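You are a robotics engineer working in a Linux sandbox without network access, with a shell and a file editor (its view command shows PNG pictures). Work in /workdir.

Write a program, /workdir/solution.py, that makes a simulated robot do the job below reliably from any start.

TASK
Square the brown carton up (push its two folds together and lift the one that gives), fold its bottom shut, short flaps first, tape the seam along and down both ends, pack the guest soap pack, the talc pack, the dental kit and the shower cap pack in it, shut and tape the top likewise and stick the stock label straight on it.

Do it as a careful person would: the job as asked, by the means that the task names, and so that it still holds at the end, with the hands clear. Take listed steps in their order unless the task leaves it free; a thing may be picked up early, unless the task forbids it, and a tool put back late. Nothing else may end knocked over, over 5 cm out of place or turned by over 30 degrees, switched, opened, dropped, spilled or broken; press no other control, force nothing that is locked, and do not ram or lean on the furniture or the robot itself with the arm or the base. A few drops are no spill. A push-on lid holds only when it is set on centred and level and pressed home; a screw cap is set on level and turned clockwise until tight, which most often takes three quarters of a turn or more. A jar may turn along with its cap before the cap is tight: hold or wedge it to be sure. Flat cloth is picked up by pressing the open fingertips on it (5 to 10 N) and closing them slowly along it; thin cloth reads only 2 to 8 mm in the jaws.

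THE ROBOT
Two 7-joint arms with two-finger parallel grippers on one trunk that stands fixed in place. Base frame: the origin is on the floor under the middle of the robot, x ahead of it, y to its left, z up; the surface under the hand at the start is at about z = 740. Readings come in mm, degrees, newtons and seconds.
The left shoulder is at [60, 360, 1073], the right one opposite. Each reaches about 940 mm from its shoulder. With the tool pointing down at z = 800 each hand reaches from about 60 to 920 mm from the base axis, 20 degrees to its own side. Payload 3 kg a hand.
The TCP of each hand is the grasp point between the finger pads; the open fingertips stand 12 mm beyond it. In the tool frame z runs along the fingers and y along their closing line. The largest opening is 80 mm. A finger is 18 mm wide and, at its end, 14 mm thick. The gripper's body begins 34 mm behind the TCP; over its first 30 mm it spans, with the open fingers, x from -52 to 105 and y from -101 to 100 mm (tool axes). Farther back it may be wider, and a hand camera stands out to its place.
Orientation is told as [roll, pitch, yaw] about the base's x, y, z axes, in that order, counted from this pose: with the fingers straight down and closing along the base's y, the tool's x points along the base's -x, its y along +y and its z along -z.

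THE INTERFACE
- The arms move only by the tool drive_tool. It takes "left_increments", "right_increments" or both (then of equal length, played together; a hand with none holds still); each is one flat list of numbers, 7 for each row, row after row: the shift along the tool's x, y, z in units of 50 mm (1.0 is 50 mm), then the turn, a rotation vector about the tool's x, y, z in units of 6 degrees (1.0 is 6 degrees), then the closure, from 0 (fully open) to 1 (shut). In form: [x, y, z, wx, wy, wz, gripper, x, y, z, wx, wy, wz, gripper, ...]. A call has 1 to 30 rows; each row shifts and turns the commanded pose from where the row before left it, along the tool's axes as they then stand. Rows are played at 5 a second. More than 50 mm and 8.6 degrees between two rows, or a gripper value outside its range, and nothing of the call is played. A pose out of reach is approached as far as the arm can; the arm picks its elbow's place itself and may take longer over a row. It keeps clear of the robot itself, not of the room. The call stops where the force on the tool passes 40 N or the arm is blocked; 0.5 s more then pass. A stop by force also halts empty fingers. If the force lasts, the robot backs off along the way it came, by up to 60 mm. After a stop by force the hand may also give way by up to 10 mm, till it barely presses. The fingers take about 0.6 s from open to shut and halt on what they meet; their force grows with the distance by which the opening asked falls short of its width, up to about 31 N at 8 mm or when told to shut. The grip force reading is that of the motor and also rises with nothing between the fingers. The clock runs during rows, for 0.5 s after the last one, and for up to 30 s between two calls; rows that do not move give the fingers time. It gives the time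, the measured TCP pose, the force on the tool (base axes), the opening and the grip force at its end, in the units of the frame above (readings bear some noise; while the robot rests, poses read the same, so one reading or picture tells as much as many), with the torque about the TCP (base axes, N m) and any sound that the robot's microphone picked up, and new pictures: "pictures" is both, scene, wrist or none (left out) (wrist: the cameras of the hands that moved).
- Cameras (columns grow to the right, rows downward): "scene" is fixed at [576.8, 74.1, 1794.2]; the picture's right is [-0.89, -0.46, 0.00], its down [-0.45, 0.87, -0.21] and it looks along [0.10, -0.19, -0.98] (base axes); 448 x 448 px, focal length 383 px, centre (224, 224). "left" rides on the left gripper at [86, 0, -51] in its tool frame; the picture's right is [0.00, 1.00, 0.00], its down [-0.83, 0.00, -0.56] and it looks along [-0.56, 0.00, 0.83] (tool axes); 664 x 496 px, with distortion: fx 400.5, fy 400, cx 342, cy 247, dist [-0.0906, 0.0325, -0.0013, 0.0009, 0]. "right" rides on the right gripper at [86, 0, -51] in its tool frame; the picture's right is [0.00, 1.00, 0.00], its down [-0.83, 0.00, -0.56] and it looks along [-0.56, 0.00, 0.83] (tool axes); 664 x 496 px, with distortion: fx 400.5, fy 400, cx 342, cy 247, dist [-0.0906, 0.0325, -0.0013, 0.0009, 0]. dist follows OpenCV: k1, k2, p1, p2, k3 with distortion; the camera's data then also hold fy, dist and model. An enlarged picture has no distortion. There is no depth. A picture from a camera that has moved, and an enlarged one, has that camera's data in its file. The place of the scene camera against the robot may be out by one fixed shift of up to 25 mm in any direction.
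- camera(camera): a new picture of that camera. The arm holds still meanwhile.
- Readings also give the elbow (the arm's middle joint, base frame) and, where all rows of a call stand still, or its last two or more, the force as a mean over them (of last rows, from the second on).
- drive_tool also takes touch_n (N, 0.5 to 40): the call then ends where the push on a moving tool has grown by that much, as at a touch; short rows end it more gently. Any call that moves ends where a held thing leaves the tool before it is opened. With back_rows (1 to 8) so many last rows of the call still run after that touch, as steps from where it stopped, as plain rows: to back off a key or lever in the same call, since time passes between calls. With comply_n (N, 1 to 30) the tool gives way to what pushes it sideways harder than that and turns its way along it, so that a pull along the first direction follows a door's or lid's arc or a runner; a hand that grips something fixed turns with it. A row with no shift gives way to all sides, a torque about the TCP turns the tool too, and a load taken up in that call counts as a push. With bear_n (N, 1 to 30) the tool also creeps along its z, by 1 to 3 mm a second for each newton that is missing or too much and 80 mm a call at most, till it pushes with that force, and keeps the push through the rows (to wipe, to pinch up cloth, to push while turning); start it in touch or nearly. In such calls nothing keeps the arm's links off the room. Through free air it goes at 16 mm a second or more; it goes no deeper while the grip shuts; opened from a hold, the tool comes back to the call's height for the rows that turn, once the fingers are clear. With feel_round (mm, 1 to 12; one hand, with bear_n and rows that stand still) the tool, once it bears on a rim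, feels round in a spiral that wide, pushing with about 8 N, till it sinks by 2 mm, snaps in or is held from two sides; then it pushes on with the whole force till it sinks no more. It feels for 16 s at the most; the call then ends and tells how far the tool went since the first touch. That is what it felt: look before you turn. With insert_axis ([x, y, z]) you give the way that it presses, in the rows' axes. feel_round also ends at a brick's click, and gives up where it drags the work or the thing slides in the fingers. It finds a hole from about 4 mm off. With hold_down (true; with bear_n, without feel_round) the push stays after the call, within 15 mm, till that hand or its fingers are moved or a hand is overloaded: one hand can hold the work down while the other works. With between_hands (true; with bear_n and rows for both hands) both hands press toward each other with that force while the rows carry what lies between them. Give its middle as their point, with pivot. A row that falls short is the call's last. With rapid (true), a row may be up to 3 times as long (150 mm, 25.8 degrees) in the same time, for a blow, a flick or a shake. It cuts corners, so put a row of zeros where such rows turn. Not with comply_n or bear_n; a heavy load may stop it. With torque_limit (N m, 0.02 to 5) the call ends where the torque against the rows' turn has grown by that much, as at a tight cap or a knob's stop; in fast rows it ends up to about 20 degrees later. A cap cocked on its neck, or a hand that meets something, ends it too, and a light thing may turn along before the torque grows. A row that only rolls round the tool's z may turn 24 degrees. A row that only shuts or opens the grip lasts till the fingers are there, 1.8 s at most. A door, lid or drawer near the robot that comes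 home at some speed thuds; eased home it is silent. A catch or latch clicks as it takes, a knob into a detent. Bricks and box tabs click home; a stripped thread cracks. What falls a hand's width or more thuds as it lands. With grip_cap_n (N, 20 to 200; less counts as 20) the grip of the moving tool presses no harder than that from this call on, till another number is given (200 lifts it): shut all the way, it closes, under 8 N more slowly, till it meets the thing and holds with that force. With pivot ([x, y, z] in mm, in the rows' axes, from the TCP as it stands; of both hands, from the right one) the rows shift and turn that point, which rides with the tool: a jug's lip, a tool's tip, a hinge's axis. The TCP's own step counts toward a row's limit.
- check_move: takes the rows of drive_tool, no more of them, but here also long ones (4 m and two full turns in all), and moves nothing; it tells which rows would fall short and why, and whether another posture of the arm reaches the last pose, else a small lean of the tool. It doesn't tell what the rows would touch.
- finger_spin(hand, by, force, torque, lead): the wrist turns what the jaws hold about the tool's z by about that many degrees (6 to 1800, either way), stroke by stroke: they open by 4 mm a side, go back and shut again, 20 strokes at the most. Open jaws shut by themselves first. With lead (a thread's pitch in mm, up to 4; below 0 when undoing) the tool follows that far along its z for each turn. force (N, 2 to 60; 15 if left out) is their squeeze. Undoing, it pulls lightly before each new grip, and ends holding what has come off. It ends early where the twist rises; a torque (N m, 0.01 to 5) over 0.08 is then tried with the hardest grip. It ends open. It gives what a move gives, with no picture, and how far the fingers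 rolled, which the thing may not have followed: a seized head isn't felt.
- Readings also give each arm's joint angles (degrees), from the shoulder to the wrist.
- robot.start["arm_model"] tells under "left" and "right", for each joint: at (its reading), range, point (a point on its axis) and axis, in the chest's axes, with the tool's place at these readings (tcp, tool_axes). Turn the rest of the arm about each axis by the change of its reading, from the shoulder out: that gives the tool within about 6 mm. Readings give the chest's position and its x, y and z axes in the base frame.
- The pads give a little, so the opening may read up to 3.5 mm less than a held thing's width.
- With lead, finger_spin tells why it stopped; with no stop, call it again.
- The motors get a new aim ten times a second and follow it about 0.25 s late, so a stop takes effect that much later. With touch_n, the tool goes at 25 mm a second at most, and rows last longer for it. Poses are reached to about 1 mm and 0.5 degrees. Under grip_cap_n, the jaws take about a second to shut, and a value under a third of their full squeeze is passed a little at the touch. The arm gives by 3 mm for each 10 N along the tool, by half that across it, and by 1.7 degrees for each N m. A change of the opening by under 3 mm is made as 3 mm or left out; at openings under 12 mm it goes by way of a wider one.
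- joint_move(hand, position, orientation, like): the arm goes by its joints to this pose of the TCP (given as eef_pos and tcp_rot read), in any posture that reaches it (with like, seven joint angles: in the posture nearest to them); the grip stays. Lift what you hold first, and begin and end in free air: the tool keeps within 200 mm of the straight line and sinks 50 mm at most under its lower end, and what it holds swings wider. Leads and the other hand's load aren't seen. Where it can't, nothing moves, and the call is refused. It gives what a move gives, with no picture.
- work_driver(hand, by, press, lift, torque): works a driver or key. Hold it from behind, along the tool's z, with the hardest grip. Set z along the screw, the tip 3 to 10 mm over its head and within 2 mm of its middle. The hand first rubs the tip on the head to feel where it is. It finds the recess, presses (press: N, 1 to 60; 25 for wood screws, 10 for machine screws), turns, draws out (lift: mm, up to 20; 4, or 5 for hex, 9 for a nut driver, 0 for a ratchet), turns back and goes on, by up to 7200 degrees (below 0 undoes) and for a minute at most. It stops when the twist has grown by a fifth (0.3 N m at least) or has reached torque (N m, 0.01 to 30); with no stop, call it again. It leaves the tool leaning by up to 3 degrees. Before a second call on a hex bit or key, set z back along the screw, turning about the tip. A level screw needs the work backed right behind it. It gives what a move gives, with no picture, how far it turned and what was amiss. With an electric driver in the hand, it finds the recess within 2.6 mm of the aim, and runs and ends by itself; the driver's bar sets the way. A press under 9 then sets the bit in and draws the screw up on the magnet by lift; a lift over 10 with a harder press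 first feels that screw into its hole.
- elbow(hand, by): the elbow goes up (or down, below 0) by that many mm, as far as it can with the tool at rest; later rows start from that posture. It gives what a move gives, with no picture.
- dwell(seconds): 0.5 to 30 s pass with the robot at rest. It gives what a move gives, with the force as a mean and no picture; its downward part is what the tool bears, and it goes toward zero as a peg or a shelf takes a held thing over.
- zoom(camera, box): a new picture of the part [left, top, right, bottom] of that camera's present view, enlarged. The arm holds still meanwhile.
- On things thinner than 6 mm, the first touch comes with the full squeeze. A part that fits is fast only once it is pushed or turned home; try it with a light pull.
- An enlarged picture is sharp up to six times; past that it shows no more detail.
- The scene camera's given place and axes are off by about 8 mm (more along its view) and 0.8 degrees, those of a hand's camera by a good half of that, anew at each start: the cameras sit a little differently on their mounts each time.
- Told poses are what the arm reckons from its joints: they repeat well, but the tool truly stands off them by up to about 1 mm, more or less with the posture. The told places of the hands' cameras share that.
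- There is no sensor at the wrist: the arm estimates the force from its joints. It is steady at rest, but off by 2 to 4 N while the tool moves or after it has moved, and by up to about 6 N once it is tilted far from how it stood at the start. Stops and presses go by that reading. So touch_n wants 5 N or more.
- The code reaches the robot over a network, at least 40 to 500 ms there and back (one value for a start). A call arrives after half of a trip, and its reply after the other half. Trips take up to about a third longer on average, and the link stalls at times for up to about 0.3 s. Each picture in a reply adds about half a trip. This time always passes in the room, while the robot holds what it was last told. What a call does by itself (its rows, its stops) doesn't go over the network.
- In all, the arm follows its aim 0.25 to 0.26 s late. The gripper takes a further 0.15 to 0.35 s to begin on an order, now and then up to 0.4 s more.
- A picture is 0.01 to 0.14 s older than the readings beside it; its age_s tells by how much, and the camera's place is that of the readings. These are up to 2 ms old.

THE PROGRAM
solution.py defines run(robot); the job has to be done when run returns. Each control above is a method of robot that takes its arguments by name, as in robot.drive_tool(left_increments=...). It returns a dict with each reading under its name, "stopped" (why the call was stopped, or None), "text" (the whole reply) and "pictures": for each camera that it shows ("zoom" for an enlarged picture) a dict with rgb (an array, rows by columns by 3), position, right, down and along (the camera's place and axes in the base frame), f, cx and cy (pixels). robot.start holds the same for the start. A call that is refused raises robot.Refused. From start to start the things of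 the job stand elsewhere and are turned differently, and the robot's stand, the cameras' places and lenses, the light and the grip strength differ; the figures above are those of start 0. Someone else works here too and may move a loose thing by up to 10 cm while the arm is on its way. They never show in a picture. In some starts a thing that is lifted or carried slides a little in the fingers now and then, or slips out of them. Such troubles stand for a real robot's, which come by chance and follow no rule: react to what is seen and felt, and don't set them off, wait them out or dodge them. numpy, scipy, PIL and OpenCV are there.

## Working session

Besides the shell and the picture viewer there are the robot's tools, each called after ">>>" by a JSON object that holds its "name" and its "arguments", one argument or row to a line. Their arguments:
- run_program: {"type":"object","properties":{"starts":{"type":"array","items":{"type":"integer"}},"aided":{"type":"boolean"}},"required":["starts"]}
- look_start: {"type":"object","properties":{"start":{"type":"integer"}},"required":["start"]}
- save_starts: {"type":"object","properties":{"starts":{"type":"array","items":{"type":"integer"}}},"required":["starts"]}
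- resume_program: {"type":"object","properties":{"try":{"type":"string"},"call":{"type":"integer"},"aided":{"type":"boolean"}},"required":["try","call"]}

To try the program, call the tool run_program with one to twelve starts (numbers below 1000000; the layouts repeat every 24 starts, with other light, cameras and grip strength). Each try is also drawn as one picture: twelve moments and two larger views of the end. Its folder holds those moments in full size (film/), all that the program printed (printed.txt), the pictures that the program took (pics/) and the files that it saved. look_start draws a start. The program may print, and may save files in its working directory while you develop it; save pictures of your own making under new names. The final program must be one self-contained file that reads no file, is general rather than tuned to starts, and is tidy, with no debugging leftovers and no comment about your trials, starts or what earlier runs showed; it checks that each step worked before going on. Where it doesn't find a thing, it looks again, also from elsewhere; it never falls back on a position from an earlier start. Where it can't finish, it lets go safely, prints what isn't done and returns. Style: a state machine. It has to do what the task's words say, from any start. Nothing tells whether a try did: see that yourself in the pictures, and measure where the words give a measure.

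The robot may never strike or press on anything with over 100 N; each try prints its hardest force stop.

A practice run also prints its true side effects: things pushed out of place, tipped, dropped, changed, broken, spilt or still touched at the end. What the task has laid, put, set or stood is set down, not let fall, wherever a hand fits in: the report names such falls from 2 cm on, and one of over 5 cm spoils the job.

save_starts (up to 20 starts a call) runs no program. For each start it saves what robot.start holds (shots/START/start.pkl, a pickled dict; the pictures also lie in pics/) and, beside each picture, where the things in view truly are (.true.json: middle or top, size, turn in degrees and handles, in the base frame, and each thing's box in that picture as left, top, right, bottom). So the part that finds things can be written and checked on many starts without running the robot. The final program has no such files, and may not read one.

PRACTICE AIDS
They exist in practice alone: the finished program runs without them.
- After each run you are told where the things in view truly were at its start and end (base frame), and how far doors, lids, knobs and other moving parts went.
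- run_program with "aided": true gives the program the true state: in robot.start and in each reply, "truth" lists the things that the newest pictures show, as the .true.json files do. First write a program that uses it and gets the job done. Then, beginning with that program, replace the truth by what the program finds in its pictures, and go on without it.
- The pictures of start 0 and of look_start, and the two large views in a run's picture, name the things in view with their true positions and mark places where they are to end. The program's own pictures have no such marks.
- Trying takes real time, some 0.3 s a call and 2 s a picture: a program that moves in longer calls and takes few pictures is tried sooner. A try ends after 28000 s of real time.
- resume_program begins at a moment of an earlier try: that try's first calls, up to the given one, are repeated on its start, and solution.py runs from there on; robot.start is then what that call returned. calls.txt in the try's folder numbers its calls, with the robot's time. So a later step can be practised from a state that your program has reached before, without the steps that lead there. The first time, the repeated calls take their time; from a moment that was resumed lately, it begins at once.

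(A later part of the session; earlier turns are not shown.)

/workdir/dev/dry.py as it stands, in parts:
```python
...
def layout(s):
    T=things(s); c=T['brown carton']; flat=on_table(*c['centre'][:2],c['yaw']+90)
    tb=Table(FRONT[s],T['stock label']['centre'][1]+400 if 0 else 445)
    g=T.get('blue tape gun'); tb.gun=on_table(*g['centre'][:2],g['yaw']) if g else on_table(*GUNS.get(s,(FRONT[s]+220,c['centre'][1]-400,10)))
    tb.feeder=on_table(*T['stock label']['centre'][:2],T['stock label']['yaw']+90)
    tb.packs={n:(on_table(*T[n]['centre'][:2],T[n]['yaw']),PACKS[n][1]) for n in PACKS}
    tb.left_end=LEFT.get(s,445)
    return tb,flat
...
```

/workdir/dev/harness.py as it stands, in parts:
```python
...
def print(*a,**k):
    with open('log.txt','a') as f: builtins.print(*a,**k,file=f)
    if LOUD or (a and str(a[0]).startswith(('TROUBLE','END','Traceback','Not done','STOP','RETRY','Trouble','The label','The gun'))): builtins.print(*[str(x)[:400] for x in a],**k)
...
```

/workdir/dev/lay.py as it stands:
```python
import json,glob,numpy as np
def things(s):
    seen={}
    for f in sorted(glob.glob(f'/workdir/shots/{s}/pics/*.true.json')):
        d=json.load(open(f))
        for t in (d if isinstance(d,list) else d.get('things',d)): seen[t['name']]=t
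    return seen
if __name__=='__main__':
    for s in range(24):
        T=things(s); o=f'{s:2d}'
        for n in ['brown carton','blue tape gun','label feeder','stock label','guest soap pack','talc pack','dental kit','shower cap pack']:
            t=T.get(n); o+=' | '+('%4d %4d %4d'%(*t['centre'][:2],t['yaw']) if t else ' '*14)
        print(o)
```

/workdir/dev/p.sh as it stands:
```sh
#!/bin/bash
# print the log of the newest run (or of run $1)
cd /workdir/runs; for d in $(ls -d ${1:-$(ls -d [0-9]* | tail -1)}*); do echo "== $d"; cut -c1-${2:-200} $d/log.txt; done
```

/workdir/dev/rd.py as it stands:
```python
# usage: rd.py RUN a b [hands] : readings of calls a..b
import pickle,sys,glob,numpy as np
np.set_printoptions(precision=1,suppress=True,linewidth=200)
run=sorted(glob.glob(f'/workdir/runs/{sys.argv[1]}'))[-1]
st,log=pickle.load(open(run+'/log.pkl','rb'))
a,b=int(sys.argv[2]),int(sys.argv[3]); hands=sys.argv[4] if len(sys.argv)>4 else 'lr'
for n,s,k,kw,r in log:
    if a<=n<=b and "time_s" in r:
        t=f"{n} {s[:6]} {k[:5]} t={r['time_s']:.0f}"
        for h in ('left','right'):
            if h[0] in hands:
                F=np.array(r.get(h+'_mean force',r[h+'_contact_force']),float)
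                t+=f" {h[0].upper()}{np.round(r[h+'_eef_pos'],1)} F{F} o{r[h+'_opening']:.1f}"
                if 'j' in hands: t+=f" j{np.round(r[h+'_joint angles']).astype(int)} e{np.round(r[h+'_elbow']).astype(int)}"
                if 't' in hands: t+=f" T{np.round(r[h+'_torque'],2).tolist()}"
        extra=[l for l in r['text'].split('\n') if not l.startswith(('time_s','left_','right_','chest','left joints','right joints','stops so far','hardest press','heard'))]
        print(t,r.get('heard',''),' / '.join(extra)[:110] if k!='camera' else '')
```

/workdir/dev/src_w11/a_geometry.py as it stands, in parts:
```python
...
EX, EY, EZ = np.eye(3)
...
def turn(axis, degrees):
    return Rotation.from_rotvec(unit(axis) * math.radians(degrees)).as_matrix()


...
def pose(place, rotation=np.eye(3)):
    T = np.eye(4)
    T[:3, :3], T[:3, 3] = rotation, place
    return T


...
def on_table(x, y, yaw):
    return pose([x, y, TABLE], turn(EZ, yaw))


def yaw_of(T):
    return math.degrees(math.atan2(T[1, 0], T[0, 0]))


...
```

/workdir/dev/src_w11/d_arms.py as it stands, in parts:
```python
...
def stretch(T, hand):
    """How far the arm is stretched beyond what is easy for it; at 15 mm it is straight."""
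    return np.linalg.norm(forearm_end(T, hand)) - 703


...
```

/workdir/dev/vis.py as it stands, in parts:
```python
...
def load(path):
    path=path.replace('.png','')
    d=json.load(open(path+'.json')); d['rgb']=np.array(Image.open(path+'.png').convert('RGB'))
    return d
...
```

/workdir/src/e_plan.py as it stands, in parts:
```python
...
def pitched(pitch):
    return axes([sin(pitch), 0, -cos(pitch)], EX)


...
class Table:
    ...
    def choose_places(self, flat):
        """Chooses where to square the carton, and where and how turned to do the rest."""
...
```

```bash
cd /workdir/dev; cat > rips.py <<'E'
import pickle,sys,glob,numpy as np
for run in sys.argv[1:]:
    st,log=pickle.load(open(f'/workdir/runs/{run}/log.pkl','rb')); s='';last=None
    for n,stt,k,kw,r in log:
        if stt=='tape':
            if last!='tape': s+=f'\n{run[4:]} {n}: '
            h=r.get('heard','') or ''; o=r['right_opening']
            s+=('S' if 'snap' in h else 'r' if 'rip' in h else '.')
        last=stt
    print(s,end='')
E
python3 rips.py 080_start{3,10,20,7,1,2}; echo; python3 rd.py 080_start3 259 302 rt | cut -c1-130; diff <(grep -n "def gun_grasp" -A3 src_w10/e_plan.py) <(grep -n "def gun_grasp" -A3 ../src/e_plan.py); ls ../runs/080_start10 | head -30
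```

```text
start3 112: .................................................
start3 188: ..........r.....Sr.......r....r.rr..S........
start3 260: ..........r.......Sr.......r.....r..r..S........
start3 335: ..........r.......Sr.......r.....rr.r..S........
start3 410: ..........r.......r.r.......r.....r...r.S........
start3 626: ..............................................
start3 723: .................
start3 780: .
start3 889: ...........r......S.r.......r....r...S..S.....
start3 962: .
start3 1009: ..........r.....r.r.......r.....r..r..S........
start10 167: .................
start10 223: .
start10 273: ..............................r....S.........
start10 345: ................................r......S.........
start10 421: ...............................r...........S......
start10 498: .................
start20 131: ........r.....S.r.......r....r..r..S........
start20 203: .........r..r...r.r.......r....r.r...S........
start20 420: ........r....S.r.......r......r..r..S........
start20 493: ........r..r...r.r.......r.....r..r..S........
start7 124: ......r..r....r.r.......r......r.rr..S........
start7 323: ......r..r....rr.......r......r.r..S........
start1 111: .......r..r...r.r.......r.......r..r..S........
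start1 317: ..........r..r....rrr......r....r..r..S........
start2 133: .......r..r...r.r........r...r..r..S........
start2 329: ......r..rr..r.r.......r.....r.r..S........
259 take_g drive t=657 R[ 754.3 -654.   771.7] F[ 0.1  0.2 -0. ] o22.0 T[-0.1, 0.39, 0.22]  
260 tape drive t=664 R[ 837.7 -283.2 1030.8] F[-2.  -2.1 -5.7] o22.0 T[0.15, 0.3, -0.47]  
261 tape drive t=665 R[ 837.1 -273.  1049.6] F[-3.2 -2.2 -5.7] o22.0 T[0.19, 0.3, -0.52]  
262 tape drive t=667 R[ 833.5 -147.8 1049.4] F[-1.6 -2.6 -5.4] o22.0 T[0.18, 0.31, -0.35]  
263 tape drive t=669 R[ 826.6 -147.6 1050.4] F[-1.8 -2.5 -4.7] o22.0 T[0.02, 0.28, -0.23]  
264 tape drive t=671 R[ 818.7 -148.2 1050.3] F[-2.1 -2.4 -4.7] o22.0 T[0.04, 0.34, -0.44]  
265 tape drive t=673 R[ 816.7 -148.2 1050.5] F[-2.1 -2.4 -4.5] o22.0 T[0.0, 0.4, -0.48]  
266 tape drive t=674 R[ 815.1 -147.5 1050. ] F[-0.8 -2.5 -5. ] o22.0 T[0.02, 0.01, -0.3]  
267 tape drive t=676 R[ 813.1 -147.7 1050.4] F[ 0.9 -2.7 -5.5] o22.0 T[0.09, -0.31, -0.48]  
268 tape drive t=677 R[ 811.4 -147.8 1050.6] F[ 1.4 -2.3 -5.5] o22.0 T[0.07, -0.33, -0.4]  
269 tape drive t=679 R[ 809.4 -147.7 1050.4] F[ 2.1 -2.5 -5.2] o22.0 T[0.08, -0.36, -0.3]  
270 tape drive t=680 R[ 807.3 -148.  1050.8] F[ 2.2 -2.9 -5.1] o22.4 T[0.04, -0.37, -0.3] rip 
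271 tape drive t=682 R[ 805.9 -147.7 1050. ] F[ 2.2 -2.2 -5.1] o22.8 T[0.23, -0.39, -0.3]  
272 tape drive t=683 R[ 803.3 -148.2 1050.8] F[ 2.  -2.2 -5.3] o22.8 T[0.14, -0.29, -0.28]  
273 tape drive t=686 R[ 803.2 -147.7 1077.3] F[ 1.5 -3.1 -6. ] o22.8 T[0.21, -0.15, -0.42]  
274 tape drive t=692 R[ 765.  -146.8 1120.4] F[-0.8 -2.1 -6.1] o22.0 T[0.18, 0.36, -0.35]  
275 tape drive t=693 R[ 764.9 -147.1 1118.7] F[-1.2 -2.  -5.8] o22.0 T[0.12, 0.37, -0.2]  
276 tape drive t=695 R[ 765.1 -146.9 1113.1] F[-1.4 -2.2 -5.1] o22.0 T[0.03, 0.37, -0.2]  
277 tape drive t=696 R[ 765.  -146.8 1109.5] F[-1.1 -2.1 -2.8] o22.0 T[0.05, 0.39, -0.07]  
278 tape drive t=698 R[ 764.8 -146.7 1109.3] F[-1.7 -1.9  6.8] o22.0 T[0.02, 0.49, -0.2] snap, rip 
279 tape drive t=702 R[ 691.9 -145.9 1109.2] F[ 0.  -2.3  8.1] o22.0 T[0.04, -0.05, -0.24] rip, rip 
280 tape drive t=706 R[ 691.9 -145.7 1109.2] F[-1.5 -1.6  7.6] o22.0 T[0.25, 0.22, -0.39]  
281 tape drive t=708 R[ 691.9 -145.7 1109.2] F[-1.5 -2.   7.5] o22.0 T[0.17, 0.23, -0.39]  
282 tape drive t=710 R[ 691.8 -145.7 1109.2] F[-1.4 -2.   7.5] o22.0 T[0.18, 0.23, -0.38]  
283 tape drive t=711 R[ 691.8 -145.9 1109.2] F[-1.4 -2.3  7.3] o22.0 T[0.12, 0.27, -0.4]  
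284 tape drive t=713 R[ 691.7 -145.9 1109.2] F[-1.3 -2.2  7.2] o22.0 T[0.15, 0.26, -0.4]  
285 tape drive t=714 R[ 691.6 -145.9 1109.2] F[-1.3 -2.2  7. ] o22.0 T[0.14, 0.25, -0.4]  
286 tape drive t=716 R[ 691.6 -145.9 1109.2] F[-1.3 -2.2  7. ] o22.0 T[0.13, 0.25, -0.4]  
287 tape drive t=723 R[ 482.3 -144.2 1091. ] F[-1.7 -2.9  0.1] o22.0 T[-0.03, -0.01, -0.37] rip, rip, rip, rip 
288 tape drive t=724 R[ 482.4 -144.2 1091. ] F[-1.8 -2.9  0.1] o22.0 T[-0.06, -0.01, -0.38]  
289 tape drive t=730 R[ 393.4 -143.2 1022.9] F[-1.9 -3.1 -4.5] o22.0 T[0.02, 0.51, -0.24]  
290 tape drive t=731 R[ 393.9 -143.1 1022.5] F[-2.2 -3.  -4.4] o22.0 T[-0.09, 0.52, -0.35]  
291 tape drive t=733 R[ 402.2 -144.2 1022.9] F[-3.5 -2.7 -5.2] o22.0 T[0.11, 0.67, -0.48]  
292 tape drive t=735 R[ 403.5 -143.6 1023.1] F[-5.3 -2.5 -5. ] o22.0 T[0.0, 0.78, -0.43]  
293 tape drive t=736 R[ 405.2 -142.9 1023.1] F[-7.1 -3.3 -3.5] o22.0 T[0.07, 0.9, -0.35] rip 
294 tape drive t=738 R[ 406.3 -143.3 1022.4] F[-7.2 -2.5 -4.2] o22.0 T[0.07, 0.94, -0.4]  
295 tape drive t=739 R[ 408.  -143.  1022.7] F[-8.2 -2.4 -4. ] o22.4 T[0.08, 0.94, -0.48]  
296 tape drive t=742 R[ 409.4 -143.5  996.9] F[-5.5 -2.5 -3.4] o22.8 T[0.02, 0.77, -0.32] rip 
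297 tape drive t=744 R[ 425.8 -143.5 1011.9] F[-3.8 -3.1 -5.8] o22.8 T[0.15, 0.51, -0.32]  
298 tape drive t=747 R[ 435.5 -144.3 1019.6] F[-5.8 -2.2 -5.7] o22.8 T[-0.02, 0.66, -0.61]  
299 tape drive t=749 R[ 446.1 -144.3 1027.2] F[-5.4 -2.2 -6.2] o22.8 T[0.14, 0.83, -0.45] snap 
300 tape drive t=751 R[ 417.2 -143.5 1026.7] F[-1.4 -3.6 -5.6] o22.8 T[0.21, 0.49, -0.26]  
301 tape drive t=753 R[ 417.3 -143.7 1026.6] F[-1.7 -2.8 -5.8] o22.8 T[0.06, 0.5, -0.34]  
302 tape drive t=756 R[ 415.7 -284.  1026.1] F[-2.6 -2.3 -5. ] o22.8 T[0.1, 0.54, -0.47]  
1,4c1,4
< 12:def gun_grasp(lean=0.0):
< 13-    """The hand on the gun's handle, in the gun's frame."""
< 14-    return pose([-32, -17.5, 31], turn(EY, -lean) @ DOWN)
< 15-
---
> 14:def gun_grasp(lean=0.0, twist=0.0):
> 15-    """The hand on the gun's handle, in the gun's frame."""
> 16-    return pose([-37, -17.5, 31], turn(EY, -lean) @ turn(EZ, twist) @ DOWN)
> 17-
calls.txt
film
film.png
log.pkl
log.txt
pics
printed.txt
solution.py
state_0.pkl
state_110.pkl
state_113.pkl
state_120.pkl
state_124.pkl
state_130.pkl
state_133.pkl
state_141.pkl
state_144.pkl
state_16.pkl
state_160.pkl
state_166.pkl
state_183.pkl
state_195.pkl
state_197.pkl
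state_200.pkl
state_216.pkl
state_222.pkl
state_223.pkl
state_229.pkl
state_236.pkl
state_245.pkl
```

```bash
cd /workdir/dev; python3 rips.py 075_start{0,16,13,4,21,18,2}; echo; python3 mw.py 075_start0 075_start16 075_start4 075_start21| cut -c1-200 | head -24; ls ../runs/080_start10/pics | head -60 | tr '\n' ' '; cat pick.py
```

```text
start0 122: ....r........r...r.r.......r....r..r..S...
start0 323: ....r........r...r..r......r....rr.r..S...
start16 120: ......r.....r....rr.......r..rr..r..S...
start16 320: .....r.........
start16 376: ....r..........
start16 433: .....r.........
start16 489: .....r.........
start16 546: ......r........
start16 602: ....r........r...r.r.......r....r.r..S...
start13 133: .
start13 181: ......r........
start13 248: .
start4 120: .....r..r....rr.......r...r.rr..S...
start4 315: .....r...r....rr.......r...rrr..S...
start21 144: ...r..r....rr.......r......r.r..S...
start21 340: ...r..r....r.r......r......r.r..S...
start18 132: ....rr...r.r......r....r..r...S...
start18 318: .
start2 138: .......r.r....rr.......r..r..r..S...
start0 b 1 129:0.2/4 128:0.7/5 127:1.3/6r 125:1.8/5 123:1.6/6 122:1.4/6 119:1.3/7 118:1.6/6 116:2.0/7 114:1.9/8 113:2.2/8
start0 b -1 127:-0.0/-1 125:0.0/-1 125:0.6/2r 124:1.7/3 123:2.5/4
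start0 t 1 127:0.1/2 127:0.2/5 126:0.4/6r 125:0.4/6 122:0.7/6 122:0.8/5 119:0.8/6 117:0.9/6 115:1.0/7 113:1.6/7 113:2.3/7
start0 t -1 126:-0.0/0 125:0.1/1 125:0.3/4r 125:1.0/5r 124:2.7/7
start16 b 1 126:-0.0/2 124:-0.1/1 124:0.0/3 124:0.4/4 123:1.0/5r 123:1.1/7 121:1.7/7 119:1.7/7 118:1.7/7 116:2.1/7
start16 b -1 126:0.1/2r 126:0.8/4r 125:1.7/5 124:3.1/7
start16 t 1 126:0.0/-1 125:0.1/1 125:0.1/2 124:0.2/4r 124:0.3/5 123:0.2/6 122:0.4/6 120:0.3/6 118:0.4/6 116:0.5/5 114:0.7/6 112:0.7/7 110:0.7/6
start16 t 1 126:-0.1/1 126:-0.1/2 126:0.0/4r 125:0.0/6 124:0.1/8 122:0.1/8 120:0.1/7 119:0.2/7 117:0.1/7 115:0.2/7 114:0.2/7 112:0.4/7 111:0.4/8
start16 t 1 127:0.0/0 126:0.0/1 125:0.1/3 125:0.2/4r 124:0.2/6 123:0.2/7 121:0.2/6 120:0.3/7 118:0.3/7 116:0.3/6 114:0.3/6 112:0.4/6 111:0.4/7
start16 t 1 126:0.0/1 125:-0.1/1 125:0.1/3 125:0.0/4r 124:0.1/6 123:0.2/6 121:0.2/6 119:0.2/7 117:0.2/6 116:0.3/6 114:0.3/6 112:0.5/6 110:0.4/6
start16 t 1 126:-0.1/1 126:0.0/1 125:0.0/3 125:0.1/5 124:0.2/6r 123:0.3/7 122:0.4/7 120:0.3/7 119:0.3/7 116:0.5/6 114:0.5/7 113:0.5/8 110:0.7/7
start16 t 1 126:-0.0/-1 126:-0.0/1 125:0.1/3r 124:0.2/4 123:0.4/4 122:0.7/5 121:1.1/6 120:1.7/6 117:1.9/6 115:1.9/6 114:2.1/6
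start16 t -1 128:0.0/-0 126:-0.2/1 126:1.4/4r 125:3.1/5
start4 b 1 126:0.0/-1 124:0.0/0 123:0.6/3 123:1.2/4r 122:1.9/5 121:2.7/6
start4 b -1 128:0.1/1 128:0.5/1r 126:1.7/4 125:2.6/5r
start4 t 1 126:-0.0/-0 125:0.0/1 125:-0.0/3 125:0.1/5r 124:0.6/6 123:1.8/8 122:2.3/8
start4 t -1 128:0.1/1 128:0.9/4r 127:2.6/6r
start21 b 1 129:0.1/4 128:0.7/5r 128:1.4/5 127:2.1/6
start21 b -1 126:-0.0/1 125:0.0/1 123:0.0/1 122:0.7/3 121:1.9/5r 120:2.9/6
start21 t 1 129:0.1/4 129:0.3/4r 128:1.0/5 127:2.2/7
start21 t -1 126:-0.0/0 124:0.1/-0 122:0.1/-0 122:0.3/3 121:1.9/6r 120:3.7/8
000_left.json 000_left.png 000_right.json 000_right.png 000_scene.json 000_scene.png 002_left.json 002_left.png 003_right.json 003_right.png 006_left.json 006_left.png 007_right.json 007_right.png 010_left.json 010_left.png 023_left.json 023_left.png 036_left.json 036_left.png 037_right.json 037_right.png 052_left.json 052_left.png 053_right.json 053_right.png 087_left.json 087_left.png 088_right.json 088_right.png 092_left.json 092_left.png 093_right.json 093_right.png 115_left.json 115_left.png 116_right.json 116_right.png 120_left.json 120_left.png 121_right.json 121_right.png 142_left.json 142_left.png 143_right.json 143_right.png 155_left.json 155_left.png 156_right.json 156_right.png 165_left.json 165_left.png 166_right.json 166_right.png 177_left.json 177_left.png 178_right.json 178_right.png 198_right.json 198_right.png # usage: pick.py run cols name name ...
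from vis import *
import glob,sys
run=sorted(glob.glob(f'/workdir/runs/{sys.argv[1]}*'))[0]; ims=[]
for n in sys.argv[3:]:
    f=glob.glob(f'{run}/pics/{n}*.png')[0]; im=load(f)['rgb']
    if 'scene' in f: im=cv2.resize(im[10:310,120:420],(496,496),interpolation=cv2.INTER_CUBIC)
    im=np.ascontiguousarray(im); cv2.putText(im,f.split('/')[-1][:-4],(3,12),0,.45,(255,255,0)); ims.append(im)
save(cv2.resize(tile(ims,int(sys.argv[2])),None,fx=.75,fy=.75,interpolation=cv2.INTER_AREA),'/workdir/dev/m1.png')
```

```bash
cd /workdir/dev; ls ../runs/080_start3/pics | sed -n 20,50p | tr '\n' ' '; grep -n "camera" ../runs/080_start3/calls.txt | sed -n 12,18p; python3 - <<'E'
import glob
print(sorted(glob.glob('/workdir/runs/080_start3/pics/1[0-4]*right.png')))
E
```

```text
025_right.png 041_left.json 041_left.png 042_right.json 042_right.png 077_left.json 077_left.png 078_right.json 078_right.png 091_left.json 091_left.png 092_right.json 092_right.png 1002_right.json 1002_right.png 1004_left.json 1004_left.png 1005_right.json 1005_right.png 1023_right.json 1023_right.png 102_left.json 102_left.png 1037_right.json 1037_right.png 1039_right.json 1039_right.png 103_right.json 103_right.png 1050_right.json 1050_right.png 68:68 192.2 s camera
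69:69 192.8 s camera
77:77 243.5 s camera
78:78 244.1 s camera
88:88 267.0 s camera
89:89 267.6 s camera
107:107 308.8 s camera
['/workdir/runs/080_start3/pics/1002_right.png', '/workdir/runs/080_start3/pics/1005_right.png', '/workdir/runs/080_start3/pics/1023_right.png', '/workdir/runs/080_start3/pics/1037_right.png', '/workdir/runs/080_start3/pics/1039_right.png', '/workdir/runs/080_start3/pics/103_right.png', '/workdir/runs/080_start3/pics/1050_right.png', '/workdir/runs/080_start3/pics/1053_right.png', '/workdir/runs/080_start3/pics/1071_right.png', '/workdir/runs/080_start3/pics/1125_right.png', '/workdir/runs/080_start3/pics/1128_right.png', '/workdir/runs/080_start3/pics/1169_right.png', '/workdir/runs/080_start3/pics/116_right.png', '/workdir/runs/080_start3/pics/136_right.png']
```

```bash
cd /workdir; dev/p.sh 080_start13 260 | tail -24 | head -16; dev/p.sh 080_start20 260 | sed -n 14,34p; dev/p.sh 080_start2 200 | sed -n 2,6p
```

```text
    #291 L p=[615. 321. 875.] e=[0. 0. 0.] F=[1.1 0.1 0.7] o=15.4 ripsnap stopped in row 4 (left hand): the held thing left the tool; the commanded pose is now the measured oneTrouble in pack: stopped in row 4 (left hand): the held thing left the tool; the com
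[recover 291][check_pack 297]  fits 0.60 0.60  C [ 605. -177.] -13 s=0.60 a=90 e=[2.3 0.3] -0.4 W=88.6 B[90 90 . .] T[-38 -38 -36 -37] t90 tal=[36, -27, 24]t6 gue=[-42, 11, 34]t90 sho=[-4, 8, 64]t33
 shows=0.000[pack 300]  pack dent [614. 319.] 28 (125, 36, 28) s=0.70[check_pack 314]  fits 0.60 0.60  C [ 605. -177.] -14 s=0.60 a=90 e=[2.3 0.3] -0.7 W=88.6 B[90 90 . .] T[-38 -38 -36 -37] t90 tal=[37, -27, 24]t6 gue=[-42, 11, 34]t90 sho=[-2, 8, 63]t30 den=[
 shows=0.101[fold_short 317][check_short_flaps 323]  fits 0.59 0.59  C [ 607. -174.] -13 s=0.59 a=90 e=[3.2 1.1] -0.7 W=88.6 B[90 90 . .] T[72 84 -36 -36] t90 tal=[34, -27, 24]t6 gue=[-43, 12, 34]t90 sho=[-3, 8, 63]t30 den=[94, 0, 25]t90
 shows=1.000 shows=1.000 flap_edges=0.223[turn_carton 326][check_place 334]  fits 0.62 0.62  C [ 592. -148.] 5 s=0.62 a=90 e=[3.1 0.8] 0.3 W=88.6 B[. . 90 90] T[71 84 -36 -30] t90 tal=[34, -27, 24]t6 gue=[-43, 12, 34]t90 sho=[-4, 9, 63]t31 den=[95, 0, 25]t90
[fold_long 337]
    #341 L p=[589. -66. 908.] e=[0. 0. 0.] F=[0.8 5.4 1. ] o=63.8 R p=[ 602. -235.  909.] e=[0. 0. 0.] F=[-0.6 -3.9  0.6] o=63.8 ripsnap stopped in row 7 (left hand): the force on the tool passed its limit at 46 N (the readings are from after the stop); the co
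[recover 341][check_place 347]  fits 0.66 0.66  C [ 594. -147.] 5 s=0.66 a=90 e=[3.3 1.7] 0.0 W=88.6 B[. . 90 90] T[72 84 -8 0] t90 tal=[34, -28, 24]t6 gue=[-44, 12, 34]t90 sho=[-4, 8, 63]t31 den=[94, -2, 25]t90
[fold_long 350]
    #354 L p=[591. -64. 908.] e=[0. 0. 0.] F=[1.4 6.3 3.2] o=63.8 R p=[ 604. -233.  908.] e=[0. 0. 0.] F=[-0.9 -4.1  0.2] o=63.8 ripsnap stopped in row 7 (left hand): the force on the tool passed its limit at 45 N (the readings are from after the stop); the co
[recover 354][check_place 360]  fits 0.65 0.65  C [ 597. -145.] 5 s=0.65 a=90 e=[3.9 1.5] -0.2 W=88.6 B[. . 90 90] T[72 84 -7 1] t90 tal=[33, -27, 24]t6 gue=[-44, 12, 34]t90 sho=[-4, 8, 63]t31 den=[94, -2, 25]t90
[fold_long 363]
    #367 L p=[596. -63. 908.] e=[0. 0. 0.] F=[2.  6.6 1. ] o=64.1 R p=[ 607. -232.  908.] e=[0. 0. 0.] F=[-2.2 -3.3 -0.6] o=63.8 ripsnap stopped in row 7 (left hand): the force on the tool passed its limit at 46 N (the readings are from after the stop); the co
[recover 367][check_place 373]  fits 0.67 0.67  C [ 601. -144.] 5 s=0.67 a=90 e=[2.2 0.6] 0.6 W=88.6 B[. . . 90] T[72 84 -7 1] t90 tal=[35, -27, 24]t7 gue=[-42, 13, 34]t90 sho=[-3, 9, 63]t31 den=[95, 0, 25]t90
[fold_long 376]
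    #380 L p=[600. -62. 907.] e=[0. 0. 0.] F=[1.9 4.3 3. ] o=63.8 R p=[ 612. -230.  908.] e=[0. 0. 0.] F=[-2.6 -3.3 -0.5] o=63.8 ripsnap stopped in row 7 (left hand): the force on the tool passed its limit at 46 N (the readings are from after the stop); the co
[splay 282][check_splay 286]  fits 0.61 0.61  C [ 608. -215.] 0 s=0.61 a=90 e=[ 0.9 -2.6] 0.0 W=89.5 B[90 . . .] T[-37 -37 -36 -37] t90
 flap_edges=0.098[pack 289]  pack talc [512. 338.] 60 (88, 48, 34) s=0.68
    #298 L p=[ 616. -262.  813.] e=[ 0.3  1.  -1.2] F=[-1.6 -0.9 -2. ] o=47.2 snap the left forearm leant on something, up to 6 N[check_pack 302]  fits 0.60 0.60  C [ 624. -237.] -10 s=0.60 a=90 e=[-0.1 -1.6] 0.1 W=89.5 B[. 90 . .] T[-37 -37 -36 -37] t90 tal=[
 shows=0.153[pack 305]  pack gues [673. 339.] 1 (84, 54, 32) s=0.73[check_pack 320]  fits 0.60 0.60  C [ 624. -239.] -10 s=0.60 a=90 e=[ 0.2 -2. ] -0.2 W=89.5 B[90 . . .] T[-37 -37 -36 -37] t90 tal=[40, -15, 24]t0 gue=[-33, 7, 34]t72
 shows=0.129[pack 323]  pack show [574. 252.] 63 (70, 50, 28) s=0.68
    #331 L p=[590. 125. 975.] e=[0. 0. 0.] F=[-1.6 -0.8 -1.6] o=0.8 snapthud stopped in row 10 (left hand): the held thing left the tool; the commanded pose is now the measured oneTrouble in pack: stopped in row 10 (left hand): the held thing left the tool; th
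[recover 331][check_pack 337]  fits 0.60 0.60  C [ 624. -239.] -10 s=0.60 a=90 e=[ 0.2 -2. ] -0.2 W=89.5 B[90 . . .] T[-37 -37 -36 -37] t90 tal=[40, -15, 24]t0 gue=[-33, 7, 34]t72
 shows=0.000[pack 340]  pack show [577. 173.] 57 (70, 50, 28) s=0.62  pack show [578. 173.] 56 (70, 50, 28) s=0.67[check_pack 356]  fits 0.59 0.59  C [ 624. -239.] -10 s=0.59 a=90 e=[ 0.2 -2. ] -0.2 W=89.5 B[90 . . .] T[-37 -37 -36 -37] t90 tal=[40, -15, 24]t0
 shows=0.152[pack 359]  pack dent [759. 261.] 163 (125, 36, 28) s=0.73[check_pack 373]  fits 0.61 0.61  C [ 625. -239.] -10 s=0.61 a=90 e=[-0.1 -2.1] -0.3 W=89.5 B[90 . . .] T[-37 -37 -36 -37] t90 tal=[40, -16, 24]t0 gue=[-33, 7, 34]t72 sho=[5, 8, 64]t22 den=[
 shows=0.106[fold_short 376][check_short_flaps 382]  fits 0.62 0.62  C [ 624. -239.] -11 s=0.62 a=90 e=[ 0.3 -0.3] -0.9 W=89.5 B[90 . . .] T[85 84 -36 -37] t90 tal=[40, -15, 24]t0 gue=[-33, 7, 34]t72 sho=[6, 8, 64]t22 den=[92, 3, 25]t90
 shows=1.000 shows=1.000 flap_edges=0.350[turn_carton 385][check_place 393]  fits 0.63 0.63  C [ 608. -211.] 1 s=0.63 a=90 e=[-0.  -1.7] -0.1 W=89.5 B[. . . .] T[85 84 -36 -30] t90 tal=[40, -16, 24]t0 gue=[-33, 8, 34]t72 sho=[7, 9, 63]t22 den=[92, 3, 25]t90
[fold_long 396][take_gun 413]  gun [ 651. -541.] 7 s=0.81[tape 419] meet_wall=118.000 meet_wall=-116.000[check_gun 464]  gun [ 650. -541.] 7 s=0.82[check_tape 466]  fits 0.67 0.67  C [ 609. -211.] 1 s=0.67 a=90 e=[ 0.2 -1.5] -0.1 W=89.7 B[. . . .] T[90 90 90 9
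[fold_long 470][take_gun 486]  gun [ 651. -542.] 6 s=0.81[tape 492] meet_wall=114.000 meet_wall=-118.000[check_gun 538]  gun [ 653. -543.] 6 s=0.81[check_tape 540]  fits 0.56 0.56  C [ 610. -213.] 1 s=0.56 a=90 e=[ 0.  -2.9] 0.2 W=89.7 B[. . . .] T[90 90 90 90
 shows=1.000[take_label 543] bed=0.02[lay_label 554][smooth_label 570][check_label 582]  fits 0.55 0.55  C [ 609. -212.] 2 s=0.55 a=90 e=[ 0.5 -3.2] 0.6 W=89.7 B[. . . .] T[90 90 90 90] t90 tal=[41, -15, 24]t0 gue=[-32, 8, 34]t75 sho=[10, 9, 63]t22 den=[92, 4,
END 586 1240.1
[survey 0]    front 418.0 left 345.0 Q [ 548. -270.] W [ 578. -270.] 5; brown  [0.3 0.7] 0.3 blue t [2.4 2.4] 0.1 stock  [ 1.9 -0.7] -0.5 talc p [ 0.6 -1.1] -0.2 guest  [-0.3 -0.2] -0.5 shower [ 0.5 -
[clear_space 6]  pack gues [514. -62.] 32 (84, 54, 32) s=0.72
    #12 L p=[521. -56. 875.] e=[0. 0. 0.] F=[ 1.9 -1.4 -0.3] o=42.5  stopped in row 4 (left hand): the held thing left the tool; the commanded pose is now the measured oneTrouble in clear_space: stopp
[recover 12][clear_space 18]  pack gues [514. -62.] 31 (84, 54, 32) s=0.71[clear_space 28]  pack dent [ 644. -128.] 42 (125, 36, 28) s=0.77[clear_space 38][drag 38]  fits 0.56 0.56  C [ 544. -321.] -2
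[drag 49]  fits 0.56 0.56  C [ 551. -271.] -1 s=0.56 a=0 e=[-0.  -0.8] 0.1 W=2 B[0 0 . 0] T[0 -0 . 0] t0
```

```bash
cd /workdir/runs; for s in 080_start{1,2,3,4,7,13,18,20,21} 075_start{0,4,16,18,21}; do echo "== $s"; grep -E 'check_splay|check_pack' $s/log.txt | grep -oE 'C \[[^]]*\] -?[0-9]+|tal=.*' | tr '\n' ' ' | sed 's/C \[/\n[/g' | tail -n +3 | cut -c1-150 | sed -n '1p;2p;3p;$p'; echo; grep -o "leant on[^[]*" $s/log.txt | tr '\n' ' '; echo; done; grep -n "PACKING\b" -A1 ../dev/src_w10/f_job.py | head -4; grep -n "across, roll" -A8 ../dev/src_w10/f_job.py
```

```text
== 080_start1
[ 562. -139.] -5 
[ 576. -163.] -16 tal=[33, -19, 24]t6 
[ 579. -165.] -17 tal=[34, -19, 24]t6 gue=[-25, 9, 34]t47 
[ 579. -165.] -17 tal=[34, -19, 24]t6 gue=[-25, 9, 34]t45 sho=[6, 8, 65]t35 den=[-89, 11, 21]t180 

leant on something, up to 6 N 
== 080_start2
[ 581. -274.] -3 
[ 595. -293.] -12 tal=[42, -20, 24]t0 
[ 596. -299.] -12 tal=[46, -21, 24]t0 gue=[-15, 6, 22]t4 
[ 598. -298.] -13 tal=[45, -21, 25]t3 gue=[-15, 6, 22]t4 sho=[-3, 10, 54]t2 den=[-2, 12, 82]t2 

leant on something, up to 5 N 
== 080_start3
[ 646. -142.] -2 
[ 663. -161.] -9 tal=[40, -18, 24]t0 
[ 664. -162.] -10 tal=[44, -18, 24]t0 gue=[-17, 7, 22]t4 
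[ 664. -162.] -10 tal=[43, -18, 25]t7 gue=[-17, 7, 22]t4 sho=[-10, 8, 53]t0 den=[-4, 8, 81]t0 

leant on something, up to 5 N leant on something, up to 4 N 
== 080_start4
[ 560. -238.] -5 
[ 573. -265.] -14 tal=[34, -28, 24]t6 
[ 574. -266.] -15 tal=[35, -27, 24]t6 gue=[-22, 8, 35]t49 
[ 575. -265.] -15 tal=[39, -27, 24]t1 gue=[-20, 8, 34]t46 sho=[9, 7, 66]t34 den=[97, -3, 25]t90 

leant on something, up to 10 N leant on something, up to 7 N leant on something, up to 6 N meet_wall=-122.000 leant on something, up to 6 N 
== 080_start7
[ 632. -153.] -6 
[ 647. -174.] -14 tal=[37, -14, 24]t0 
[ 649. -175.] -15 tal=[36, -14, 24]t7 gue=[-23, 11, 34]t43 
[ 649. -175.] -15 tal=[46, -15, 24]t0 gue=[-9, 12, 20]t0 sho=[-3, 13, 53]t7 den=[-10, 12, 80]t7 

leant on something, up to 6 N 
== 080_start13
[ 589. -148.] -3 
[ 602. -174.] -12 tal=[34, -27, 24]t6 
[ 604. -177.] -13 tal=[36, -27, 24]t6 gue=[-42, 11, 34]t90 
[ 605. -177.] -14 tal=[37, -27, 24]t6 gue=[-42, 11, 34]t90 sho=[-2, 8, 63]t30 den=[95, 0, 25]t90 

leant on something, up to 6 N 
== 080_start18
[ 671. -153.] -5 
[ 684. -167.] -10 tal=[44, -12, 24]t0 
[ 685. -170.] -9 tal=[49, -12, 24]t0 gue=[-17, 6, 22]t4 
[ 685. -168.] -11 tal=[45, -12, 26]t9 gue=[-16, 7, 22]t4 sho=[-8, 8, 53]t0 den=[-4, 6, 81]t0 

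leant on something, up to 5 N 
== 080_start20
[ 608. -215.] 0 
[ 624. -237.] -10 tal=[39, -16, 24]t0 
[ 624. -239.] -10 tal=[40, -15, 24]t0 gue=[-33, 7, 34]t72 
[ 625. -239.] -10 tal=[40, -16, 24]t0 gue=[-33, 7, 34]t72 sho=[5, 8, 64]t22 den=[92, 2, 25]t90 

leant on something, up to 6 N 
== 080_start21
[ 636. -165.] -5 
[ 651. -184.] -10 tal=[41, -13, 24]t0 
[ 653. -187.] -11 tal=[47, -12, 24]t0 gue=[-16, 8, 22]t4 
[ 653. -186.] -12 tal=[45, -12, 25]t8 gue=[-16, 8, 22]t4 sho=[-7, 10, 53]t0 den=[-1, 10, 81]t0 

leant on something, up to 6 N 
== 075_start0
[ 641. -143.] -7 
[ 643. -145.] -6 tal=[-62, 13, 24]t0 
[ 645. -156.] -10 tal=[-70, 14, 24]t0 gue=[3, 6, 20]t0 
[ 647. -154.] -12 tal=[-70, 14, 24]t0 gue=[3, 6, 20]t0 sho=[5, 10, 50]t0 den=[-1, 9, 78]t0 

leant on something, up to 6 N leant on something, up to 4 N 
== 075_start4
[ 560. -239.] -2 
[ 560. -239.] -2 tal=[-62, 11, 24]t0 
[ 562. -246.] -9 tal=[-68, 9, 24]t0 gue=[6, 3, 21]t4 
[ 563. -245.] -9 tal=[-68, 9, 24]t0 gue=[6, 3, 21]t4 sho=[3, 7, 51]t4 den=[0, 5, 79]t4 

leant on something, up to 5 N leant on something, up to 5 N 
== 075_start16
[ 550. -250.] 1 
[ 550. -250.] 1 tal=[-60, 6, 24]t0 
[ 552. -254.] -6 tal=[-66, 6, 24]t0 gue=[7, 4, 21]t4 
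[ 540. -254.] -8 tal=[-66, 5, 24]t0 gue=[7, 5, 21]t3 sho=[2, 6, 51]t3 den=[-3, -13, 99]t20 


== 075_start18
[ 673. -146.] -5 
[ 673. -145.] -5 tal=[-62, 10, 24]t0 
[ 676. -155.] -8 tal=[-72, 10, 24]t0 gue=[1, 4, 20]t0 
[ 677. -155.] -8 tal=[-72, 10, 24]t0 gue=[1, 4, 20]t0 sho=[2, 5, 50]t0 den=[-2, 7, 78]t0 

leant on something, up to 5 N leant on something, up to 5 N 
== 075_start21
[ 634. -167.] -3 
[ 634. -167.] -3 tal=[-61, 11, 24]t0 
[ 638. -175.] -9 tal=[-67, 9, 24]t0 gue=[6, 5, 21]t4 
[ 639. -175.] -9 tal=[-67, 9, 24]t0 gue=[6, 5, 21]t4 sho=[3, 7, 51]t4 den=[1, 11, 79]t4 


15:PACKING = {"talc pack": (48, 28, 20), "guest soap pack": (-12, -5, 11),
16-           "shower cap pack": (-4, 0, 40), "dental kit": (-2, 0, 67)}
--
335:        across, roll, floor = PACKING[name]
335:        across, roll, floor = PACKING[name]
336-        _, width, height = table.packs[name][1]
337-        goal = self.carton @ pose([8, across, floor + height - 2], turn(EX, roll) @ pitched(PACKING_PITCH))
338-        self.cross_over("left", shifted(goal, (0, -across / 2, TABLE + 215 - goal[2, 3])))
339-        arms.go({"left": raised(goal, 50)}, step=25)
340-        self.set_down("left", goal, width)
341-        arms.travel({"left": shifted(goal, (0, -across / 2, TABLE + 235 - goal[2, 3]))})
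342-        return "check_pack"
343-
```

```bash
cd /workdir; for s in 2 18 16; do dev/p.sh 075_start$s 250 | grep -A14 -m1 'pack talc.*\|^ flap_edges.*\[pack' | grep -A14 'flap_edges.*\[pack' | head -14; echo; done
```

```text
 flap_edges=0.097[pack 221]  pack talc [500. 140.] 104 (88, 48, 34) s=0.71Trouble in pack: the talc pack is not in the fingers
[recover 227][check_pack 233]  fits 0.54 0.54  C [ 573. -275.] 0 s=0.54 a=90 e=[ 0.4 -3.7] 1.2 W=89.1 B[90 90 . .] T[-36 -38 -36 -37] t90
 shows=0.000[pack 236]  pack talc [474.  54.] 106 (88, 48, 34) s=0.68  pack talc [473.  55.] 106 (88, 48, 34) s=0.72
    #246 L p=[ 576. -223.  865.] e=[0. 0. 0.] F=[ 1.5  0.2 -1.5] o=46.4 snap left hand out of reach, approached as far as the arm can: row 5 (row 5: the arm is stretched; short by 24.0 mm and 0.0 degrees)Trouble in pack: a hand cannot reach its place
[recover 246][check_pack 258]  fits 0.54 0.55  C [ 573. -275.] -0 s=0.54 a=90 e=[ 0.4 -3.7] 0.8 W=89.1 B[90 90 . .] T[-36 -38 -36 -37] t90
 shows=0.000[pack 261]  pack talc [473.  54.] 105 (88, 48, 34) s=0.72
    #269 L p=[ 577. -224.  854.] e=[0. 0. 0.] F=[ 1.  -0.8  1.4] o=46.4 snap left hand out of reach, approached as far as the arm can: row 5 (row 5: the arm is stretched; short by 12.0 mm and 0.0 degrees)Trouble in pack: a hand cannot reach its place
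[recover 269][check_pack 281]  fits 0.53 0.53  C [ 573. -275.] -0 s=0.53 a=90 e=[ 0.4 -3.7] 0.8 W=89.1 B[90 90 . .] T[-36 -38 -36 -37] t90
 shows=0.000[pack 284]  pack talc [472.  54.] 106 (88, 48, 34) s=0.71
    #292 L p=[ 578. -225.  853.] e=[0. 0. 0.] F=[ 1.9  0.5 -1.2] o=46.4 snap left hand out of reach, approached as far as the arm can: row 5 (row 5: the arm is stretched; short by 12.0 mm and 0.0 degrees)
    #293 L p=[ 578. -224.  843.] e=[0. 0. 0.] F=[ 1.3 -0.1 -1.2] o=46.4 snap left hand out of reach, approached as far as the arm can: row 1 (row 1: the arm is stretched; short by 10.0 mm and 0.0 degrees)Trouble in pack: a hand cannot reach its place
[recover 293][check_pack 305]  fits 0.53 0.53  C [ 573. -275.] -0 s=0.53 a=90 e=[ 0.4 -3.7] 0.8 W=89.1 B[90 90 . .] T[-36 -38 -36 -37] t90
 shows=0.000[pack 308]  pack talc [472.  53.] 106 (88, 48, 34) s=0.71
    #316 L p=[ 577. -224.  863.] e=[0. 0. 0.] F=[ 0.  -1.1 -0.3] o=46.4 snap left hand out of reach, approached as far as the arm can: row 5 (row 5: the arm is stretched; short by 22.0 mm and 0.0 degrees)Trouble in pack: a hand cannot reach its place

 flap_edges=0.092[pack 212]  pack talc [743. 211.] 89 (88, 48, 34) s=0.73[check_pack 225]  fits 0.55 0.55  C [ 673. -145.] -5 s=0.55 a=90 e=[1.9 3.5] -1.9 W=89 B[90 90 . .] T[-38 -38 -36 -38] t90 tal=[-62, 10, 24]t0
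 shows=0.166[pack 228]  pack gues [643. 320.] 30 (84, 54, 32) s=0.64
    #239 L p=[ 680. -156.  784.] e=[-1.1  0.1 -0.2] F=[ 0.6 -0.4 -0.8] o=63.6 snap the left forearm leant on something, up to 5 N
    #240 L p=[ 678. -157.  840.] e=[-1.6  0.2 -1.2] F=[-0.6 -0.1 -0.7] o=63.6 snap the left forearm leant on something, up to 5 N[check_pack 241]  fits 0.57 0.57  C [ 676. -155.] -8 s=0.57 a=90 e=[0.5 2.2] -1.2 W=89 B[90 90 . .] T[-38 -38 -36 -38] t9
 shows=0.122[pack 244]  pack show [645. 180.] 90 (70, 50, 28) s=0.67[check_pack 257]  fits 0.57 0.57  C [ 678. -153.] -9 s=0.57 a=90 e=[2.2 3.5] -2.1 W=89 B[90 90 . .] T[-38 -38 -36 -38] t90 tal=[-72, 10, 24]t0 gue=[1, 4, 20]t0 sho=[2, 5, 50]t0
 shows=0.146[pack 260]  pack dent [866. 301.] 180 (125, 36, 28) s=0.73[check_pack 273]  fits 0.55 0.55  C [ 677. -155.] -8 s=0.55 a=90 e=[1.2 2.1] -1.2 W=89 B[90 90 . .] T[-38 -38 -36 -38] t90 tal=[-72, 10, 24]t0 gue=[1, 4, 20]t0 sho=[2, 5, 50]t0 den
 shows=0.158[fold_short 276][check_short_flaps 282]  fits 0.54 0.54  C [ 678. -155.] -6 s=0.54 a=90 e=[1.9 0.3] -0.5 W=89 B[90 . . .] T[84 88 -36 -38] t90 tal=[-71, 9, 24]t0 gue=[1, 4, 19]t0 sho=[3, 6, 49]t0 den=[-1, 8, 77]t0
 shows=1.000 shows=1.000 flap_edges=0.585[turn_carton 285][check_place 292]  fits 0.57 0.57  C [ 677. -148.] -5 s=0.57 a=90 e=[2.3 1.8] -0.3 W=89 B[. . 90 90] T[84 88 -36 -30] t90 tal=[-73, 10, 24]t0 gue=[0, 4, 19]t0 sho=[2, 5, 49]t0 den=[-2, 8, 77]t
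[fold_long 295][take_gun 311]  gun [ 828. -652.] 24 s=0.78[tape 317]
    #318 R p=[ 848. -214. 1075.] e=[0. 0. 0.] F=[ 1.7  0.2 -0.4] o=0.0  stopped in row 24 (right hand): the held thing left the tool; the commanded pose is now the measured oneTrouble in tape: stopped in row 24 (right hand): the held thing left the t
[recover 318][check_gun 324]  gun [ 968. -213.] -130 s=0.00  gun [ 848. -646.] 24 s=0.00  gun [ 952. -212.] -153 s=0.27  gun [ 989. -184.] -124 s=0.00  gun [ 836. -652.] 34 s=0.00Trouble in check_gun: the tape gun is not to be found
[recover 338][check_gun 344]  gun [ 969. -211.] -130 s=0.00  gun [ 842. -663.] 25 s=0.00  gun [ 954. -211.] -154 s=0.26  gun [ 925. -192.] -179 s=0.33  gun [ 813. -676.] 26 s=0.00Trouble in check_gun: the tape gun is not to be found
[recover 358][check_gun 364]  gun [ 970. -210.] -129 s=0.00  gun [ 816. -665.] 14 s=0.00  gun [ 987. -180.] -162 s=0.00  gun [ 932. -182.] 178 s=0.35  gun [ 825. -659.] 33 s=0.00Trouble in check_gun: the tape gun is not to be found
[recover 378][check_gun 384]  gun [ 962. -207.] -129 s=0.00  gun [ 838. -669.] 24 s=0.00  gun [ 934. -209.] -136 s=0.00  gun [ 990. -185.] -122 s=0.00  gun [ 819. -661.] 30 s=0.00Trouble in check_gun: the tape gun is not to be found

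 flap_edges=0.097[pack 207]  pack talc [543. 147.] 106 (88, 48, 34) s=0.68[check_pack 221]  fits 0.58 0.57  C [ 550. -250.] 1 s=0.58 a=90 e=[ 0.4 -1.6] 0.8 W=89.7 B[90 . . .] T[-37 -38 -36 -37] t90 tal=[-60, 6, 24]t0
 shows=0.160[pack 224]  pack gues [496. 281.] 60 (84, 54, 32) s=0.72[check_pack 238]  fits 0.59 0.59  C [ 552. -254.] -6 s=0.59 a=90 e=[-0.1  2.7] -1.1 W=89.7 B[. 90 . .] T[-37 -38 -36 -37] t90 tal=[-66, 6, 24]t0 gue=[7, 4, 21]t4
 shows=0.122[pack 241]  pack show [638. 234.] 30 (70, 50, 28) s=0.63[check_pack 255]  fits 0.58 0.58  C [ 552. -254.] -6 s=0.58 a=90 e=[-0.1  2.7] -1.1 W=89.7 B[. 90 . .] T[-37 -38 -36 -37] t90 tal=[-66, 6, 24]t0 gue=[7, 4, 21]t4 sho=[1, 6, 51]t4
 shows=0.140[pack 258]  pack dent [716. 301.] 120 (125, 36, 28) s=0.73[check_pack 272]  fits 0.58 0.58  C [ 540. -254.] -8 s=0.58 a=90 e=[0.6 1.9] -0.7 W=89.7 B[. 90 . .] T[-37 -38 -36 -37] t90 tal=[-66, 5, 24]t0 gue=[7, 5, 21]t3 sho=[2, 6, 51]t3 den
 shows=0.190[fold_short 275][check_short_flaps 281]  fits 0.60 0.60  C [ 541. -253.] -7 s=0.60 a=90 e=[0.6 2.6] -1.2 W=89.7 B[. 90 . .] T[84 86 -36 -37] t90 tal=[-66, 6, 24]t0 gue=[6, 4, 21]t4 sho=[-1, 10, 51]t4 den=[-5, -10, 78]t4
 shows=1.000 shows=1.000 flap_edges=0.543[turn_carton 284][check_place 292]  fits 0.57 0.57  C [ 550. -249.] 0 s=0.57 a=90 e=[ 1.5 -0.2] -0.6 W=89.7 B[. . . .] T[84 86 -36 -30] t90 tal=[-67, 6, 24]t0 gue=[6, 5, 21]t4 sho=[-2, 10, 51]t4 den=[-6, -10, 
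[fold_long 296][take_gun 313]  gun [ 549. -588.] 9 s=0.81[tape 319]Trouble in tape: the roller does not meet the carton
[recover 334][check_gun 346]  gun [ 552. -586.] 9 s=0.80[check_tape 349]  fits 0.63 0.63  C [ 548. -248.] -0 s=0.63 a=90 e=[0.6 0.3] -0.2 W=89.7 B[. . . .] T[90 90 90 90] t90 tal=[-66, 5, 24]t0 gue=[6, 4, 21]t4 sho=[-3, 9, 51]t4 den=[-8, -10, 78]t4
[fold_long 352][take_gun 369]  gun [ 551. -586.] 9 s=0.82[tape 375]Trouble in tape: the roller does not meet the carton
[recover 390][check_gun 402]  gun [ 553. -584.] 9 s=0.80[check_tape 405]  fits 0.63 0.63  C [ 548. -248.] -0 s=0.63 a=90 e=[0.5 1.3] -0.2 W=89.8 B[. . . .] T[90 90 90 90] t90 tal=[-66, 5, 24]t0 gue=[6, 4, 21]t4 sho=[-3, 9, 51]t4 den=[-9, -11, 78]t4
[fold_long 409][take_gun 426]  gun [ 552. -585.] 8 s=0.82[tape 432]Trouble in tape: the roller does not meet the carton
[recover 447][check_gun 459]  gun [ 554. -584.] 8 s=0.80[check_tape 462]  fits 0.62 0.62  C [ 549. -249.] 0 s=0.62 a=90 e=[ 1.2 -0.2] 0.1 W=89.8 B[. . . .] T[90 90 90 90] t90 tal=[-66, 5, 24]t0 gue=[5, 4, 21]t4 sho=[-4, 9, 51]t4 den=[-10, -10, 78]t4
[fold_long 465][take_gun 482]  gun [ 555. -584.] 8 s=0.82[tape 488]Trouble in tape: the roller does not meet the carton
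[recover 503][check_gun 515]  gun [ 558. -581.] 8 s=0.79[check_tape 518]  fits 0.63 0.63  C [ 548. -247.] -1 s=0.63 a=90 e=[1.2 0.1] 0.1 W=89.8 B[. . . .] T[90 90 90 90] t90 tal=[-67, 5, 24]t0 gue=[4, 4, 21]t4 sho=[-6, 9, 51]t4 den=[-13, -10, 78]t4
```

```bash
cd /workdir/dev; cat > t1.py <<'E'
from dry import *
for s in range(24):
    tb,flat=layout(s); tb.choose_places(flat); W=tb.work_place
    P=on_table(*W[:2,3],0)
    o=[stretch(P@pose([8,a,z],turn(EX,r)@pitched(22)),'left') for a,r,z in ((48,28,52),(-12,-5,41),(24,28,215))]
    print(s,W[:2,3],round(yaw_of(W)),'front',tb.front,'feeder',tb.feeder[:2,3],round(yaw_of(tb.feeder)),'stretch',np.round(o))
E
python3 t1.py
```

```text
0 [ 647. -150.] 0 front 517 feeder [843. 124.] 34 stretch [-26. -50. -14.]
1 [ 570. -150.] 10 front 420 feeder [745.  50.] 0 stretch [ -76. -103.  -62.]
2 [ 578. -270.] 5 front 418 feeder [776. -69.] 16 stretch [25. -7. 41.]
3 [ 647. -150.] 0 front 517 feeder [856. 104.] -3 stretch [-26. -50. -14.]
4 [ 567. -240.] 15 front 367 feeder [719. -51.] -37 stretch [ -6. -37.  10.]
5 [ 618. -190.] 0 front 468 feeder [839.  35.] 23 stretch [-15. -42.  -2.]
6 [ 617. -150.] 0 front 467 feeder [818.  93.] 29 stretch [-46. -71. -34.]
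7 [ 638. -160.] 0 front 518 feeder [845.   0.] 0 stretch [-25. -50. -12.]
8 [ 637. -160.] 0 front 517 feeder [845.   0.] 0 stretch [-25. -50. -13.]
9 [ 647. -150.] 0 front 517 feeder [877.  26.] -4 stretch [-26. -50. -14.]
10 [ 647. -160.] 0 front 517 feeder [864.  -8.] -2 stretch [-19. -43.  -7.]
11 [ 608. -190.] 0 front 468 feeder [795.   0.] 0 stretch [-22. -49.  -8.]
12 [ 627. -190.] 0 front 517 feeder [838. -17.] 8 stretch [-10. -36.   4.]
13 [ 580. -210.] 5 front 420 feeder [768.  42.] -5 stretch [-23. -52.  -8.]
14 [ 608. -200.] 0 front 468 feeder [801.  35.] 25 stretch [-14. -42.   0.]
15 [ 618. -150.] 0 front 468 feeder [818.  18.] -24 stretch [-45. -71. -33.]
16 [ 550. -250.] 0 front 320 feeder [648.  53.] 6 stretch [ -7. -39.   9.]
17 [ 637. -160.] 5 front 517 feeder [845.   0.] 0 stretch [-25. -50. -13.]
18 [ 677. -160.] -5 front 567 feeder [903. -31.] -3 stretch [  2. -22.  13.]
19 [ 558. -200.] 10 front 418 feeder [754.  28.] 9 stretch [-44. -73. -29.]
20 [ 608. -200.] 0 front 468 feeder [729.  99.] -18 stretch [-14. -42.   0.]
21 [ 637. -170.] 0 front 517 feeder [871. -49.] -19 stretch [-18. -44.  -5.]
22 [ 608. -100.] 0 front 468 feeder [795. 150.] 0 stretch [ -88. -112.  -77.]
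23 [ 647. -150.] 0 front 517 feeder [845. 100.] 0 stretch [-26. -50. -14.]
```

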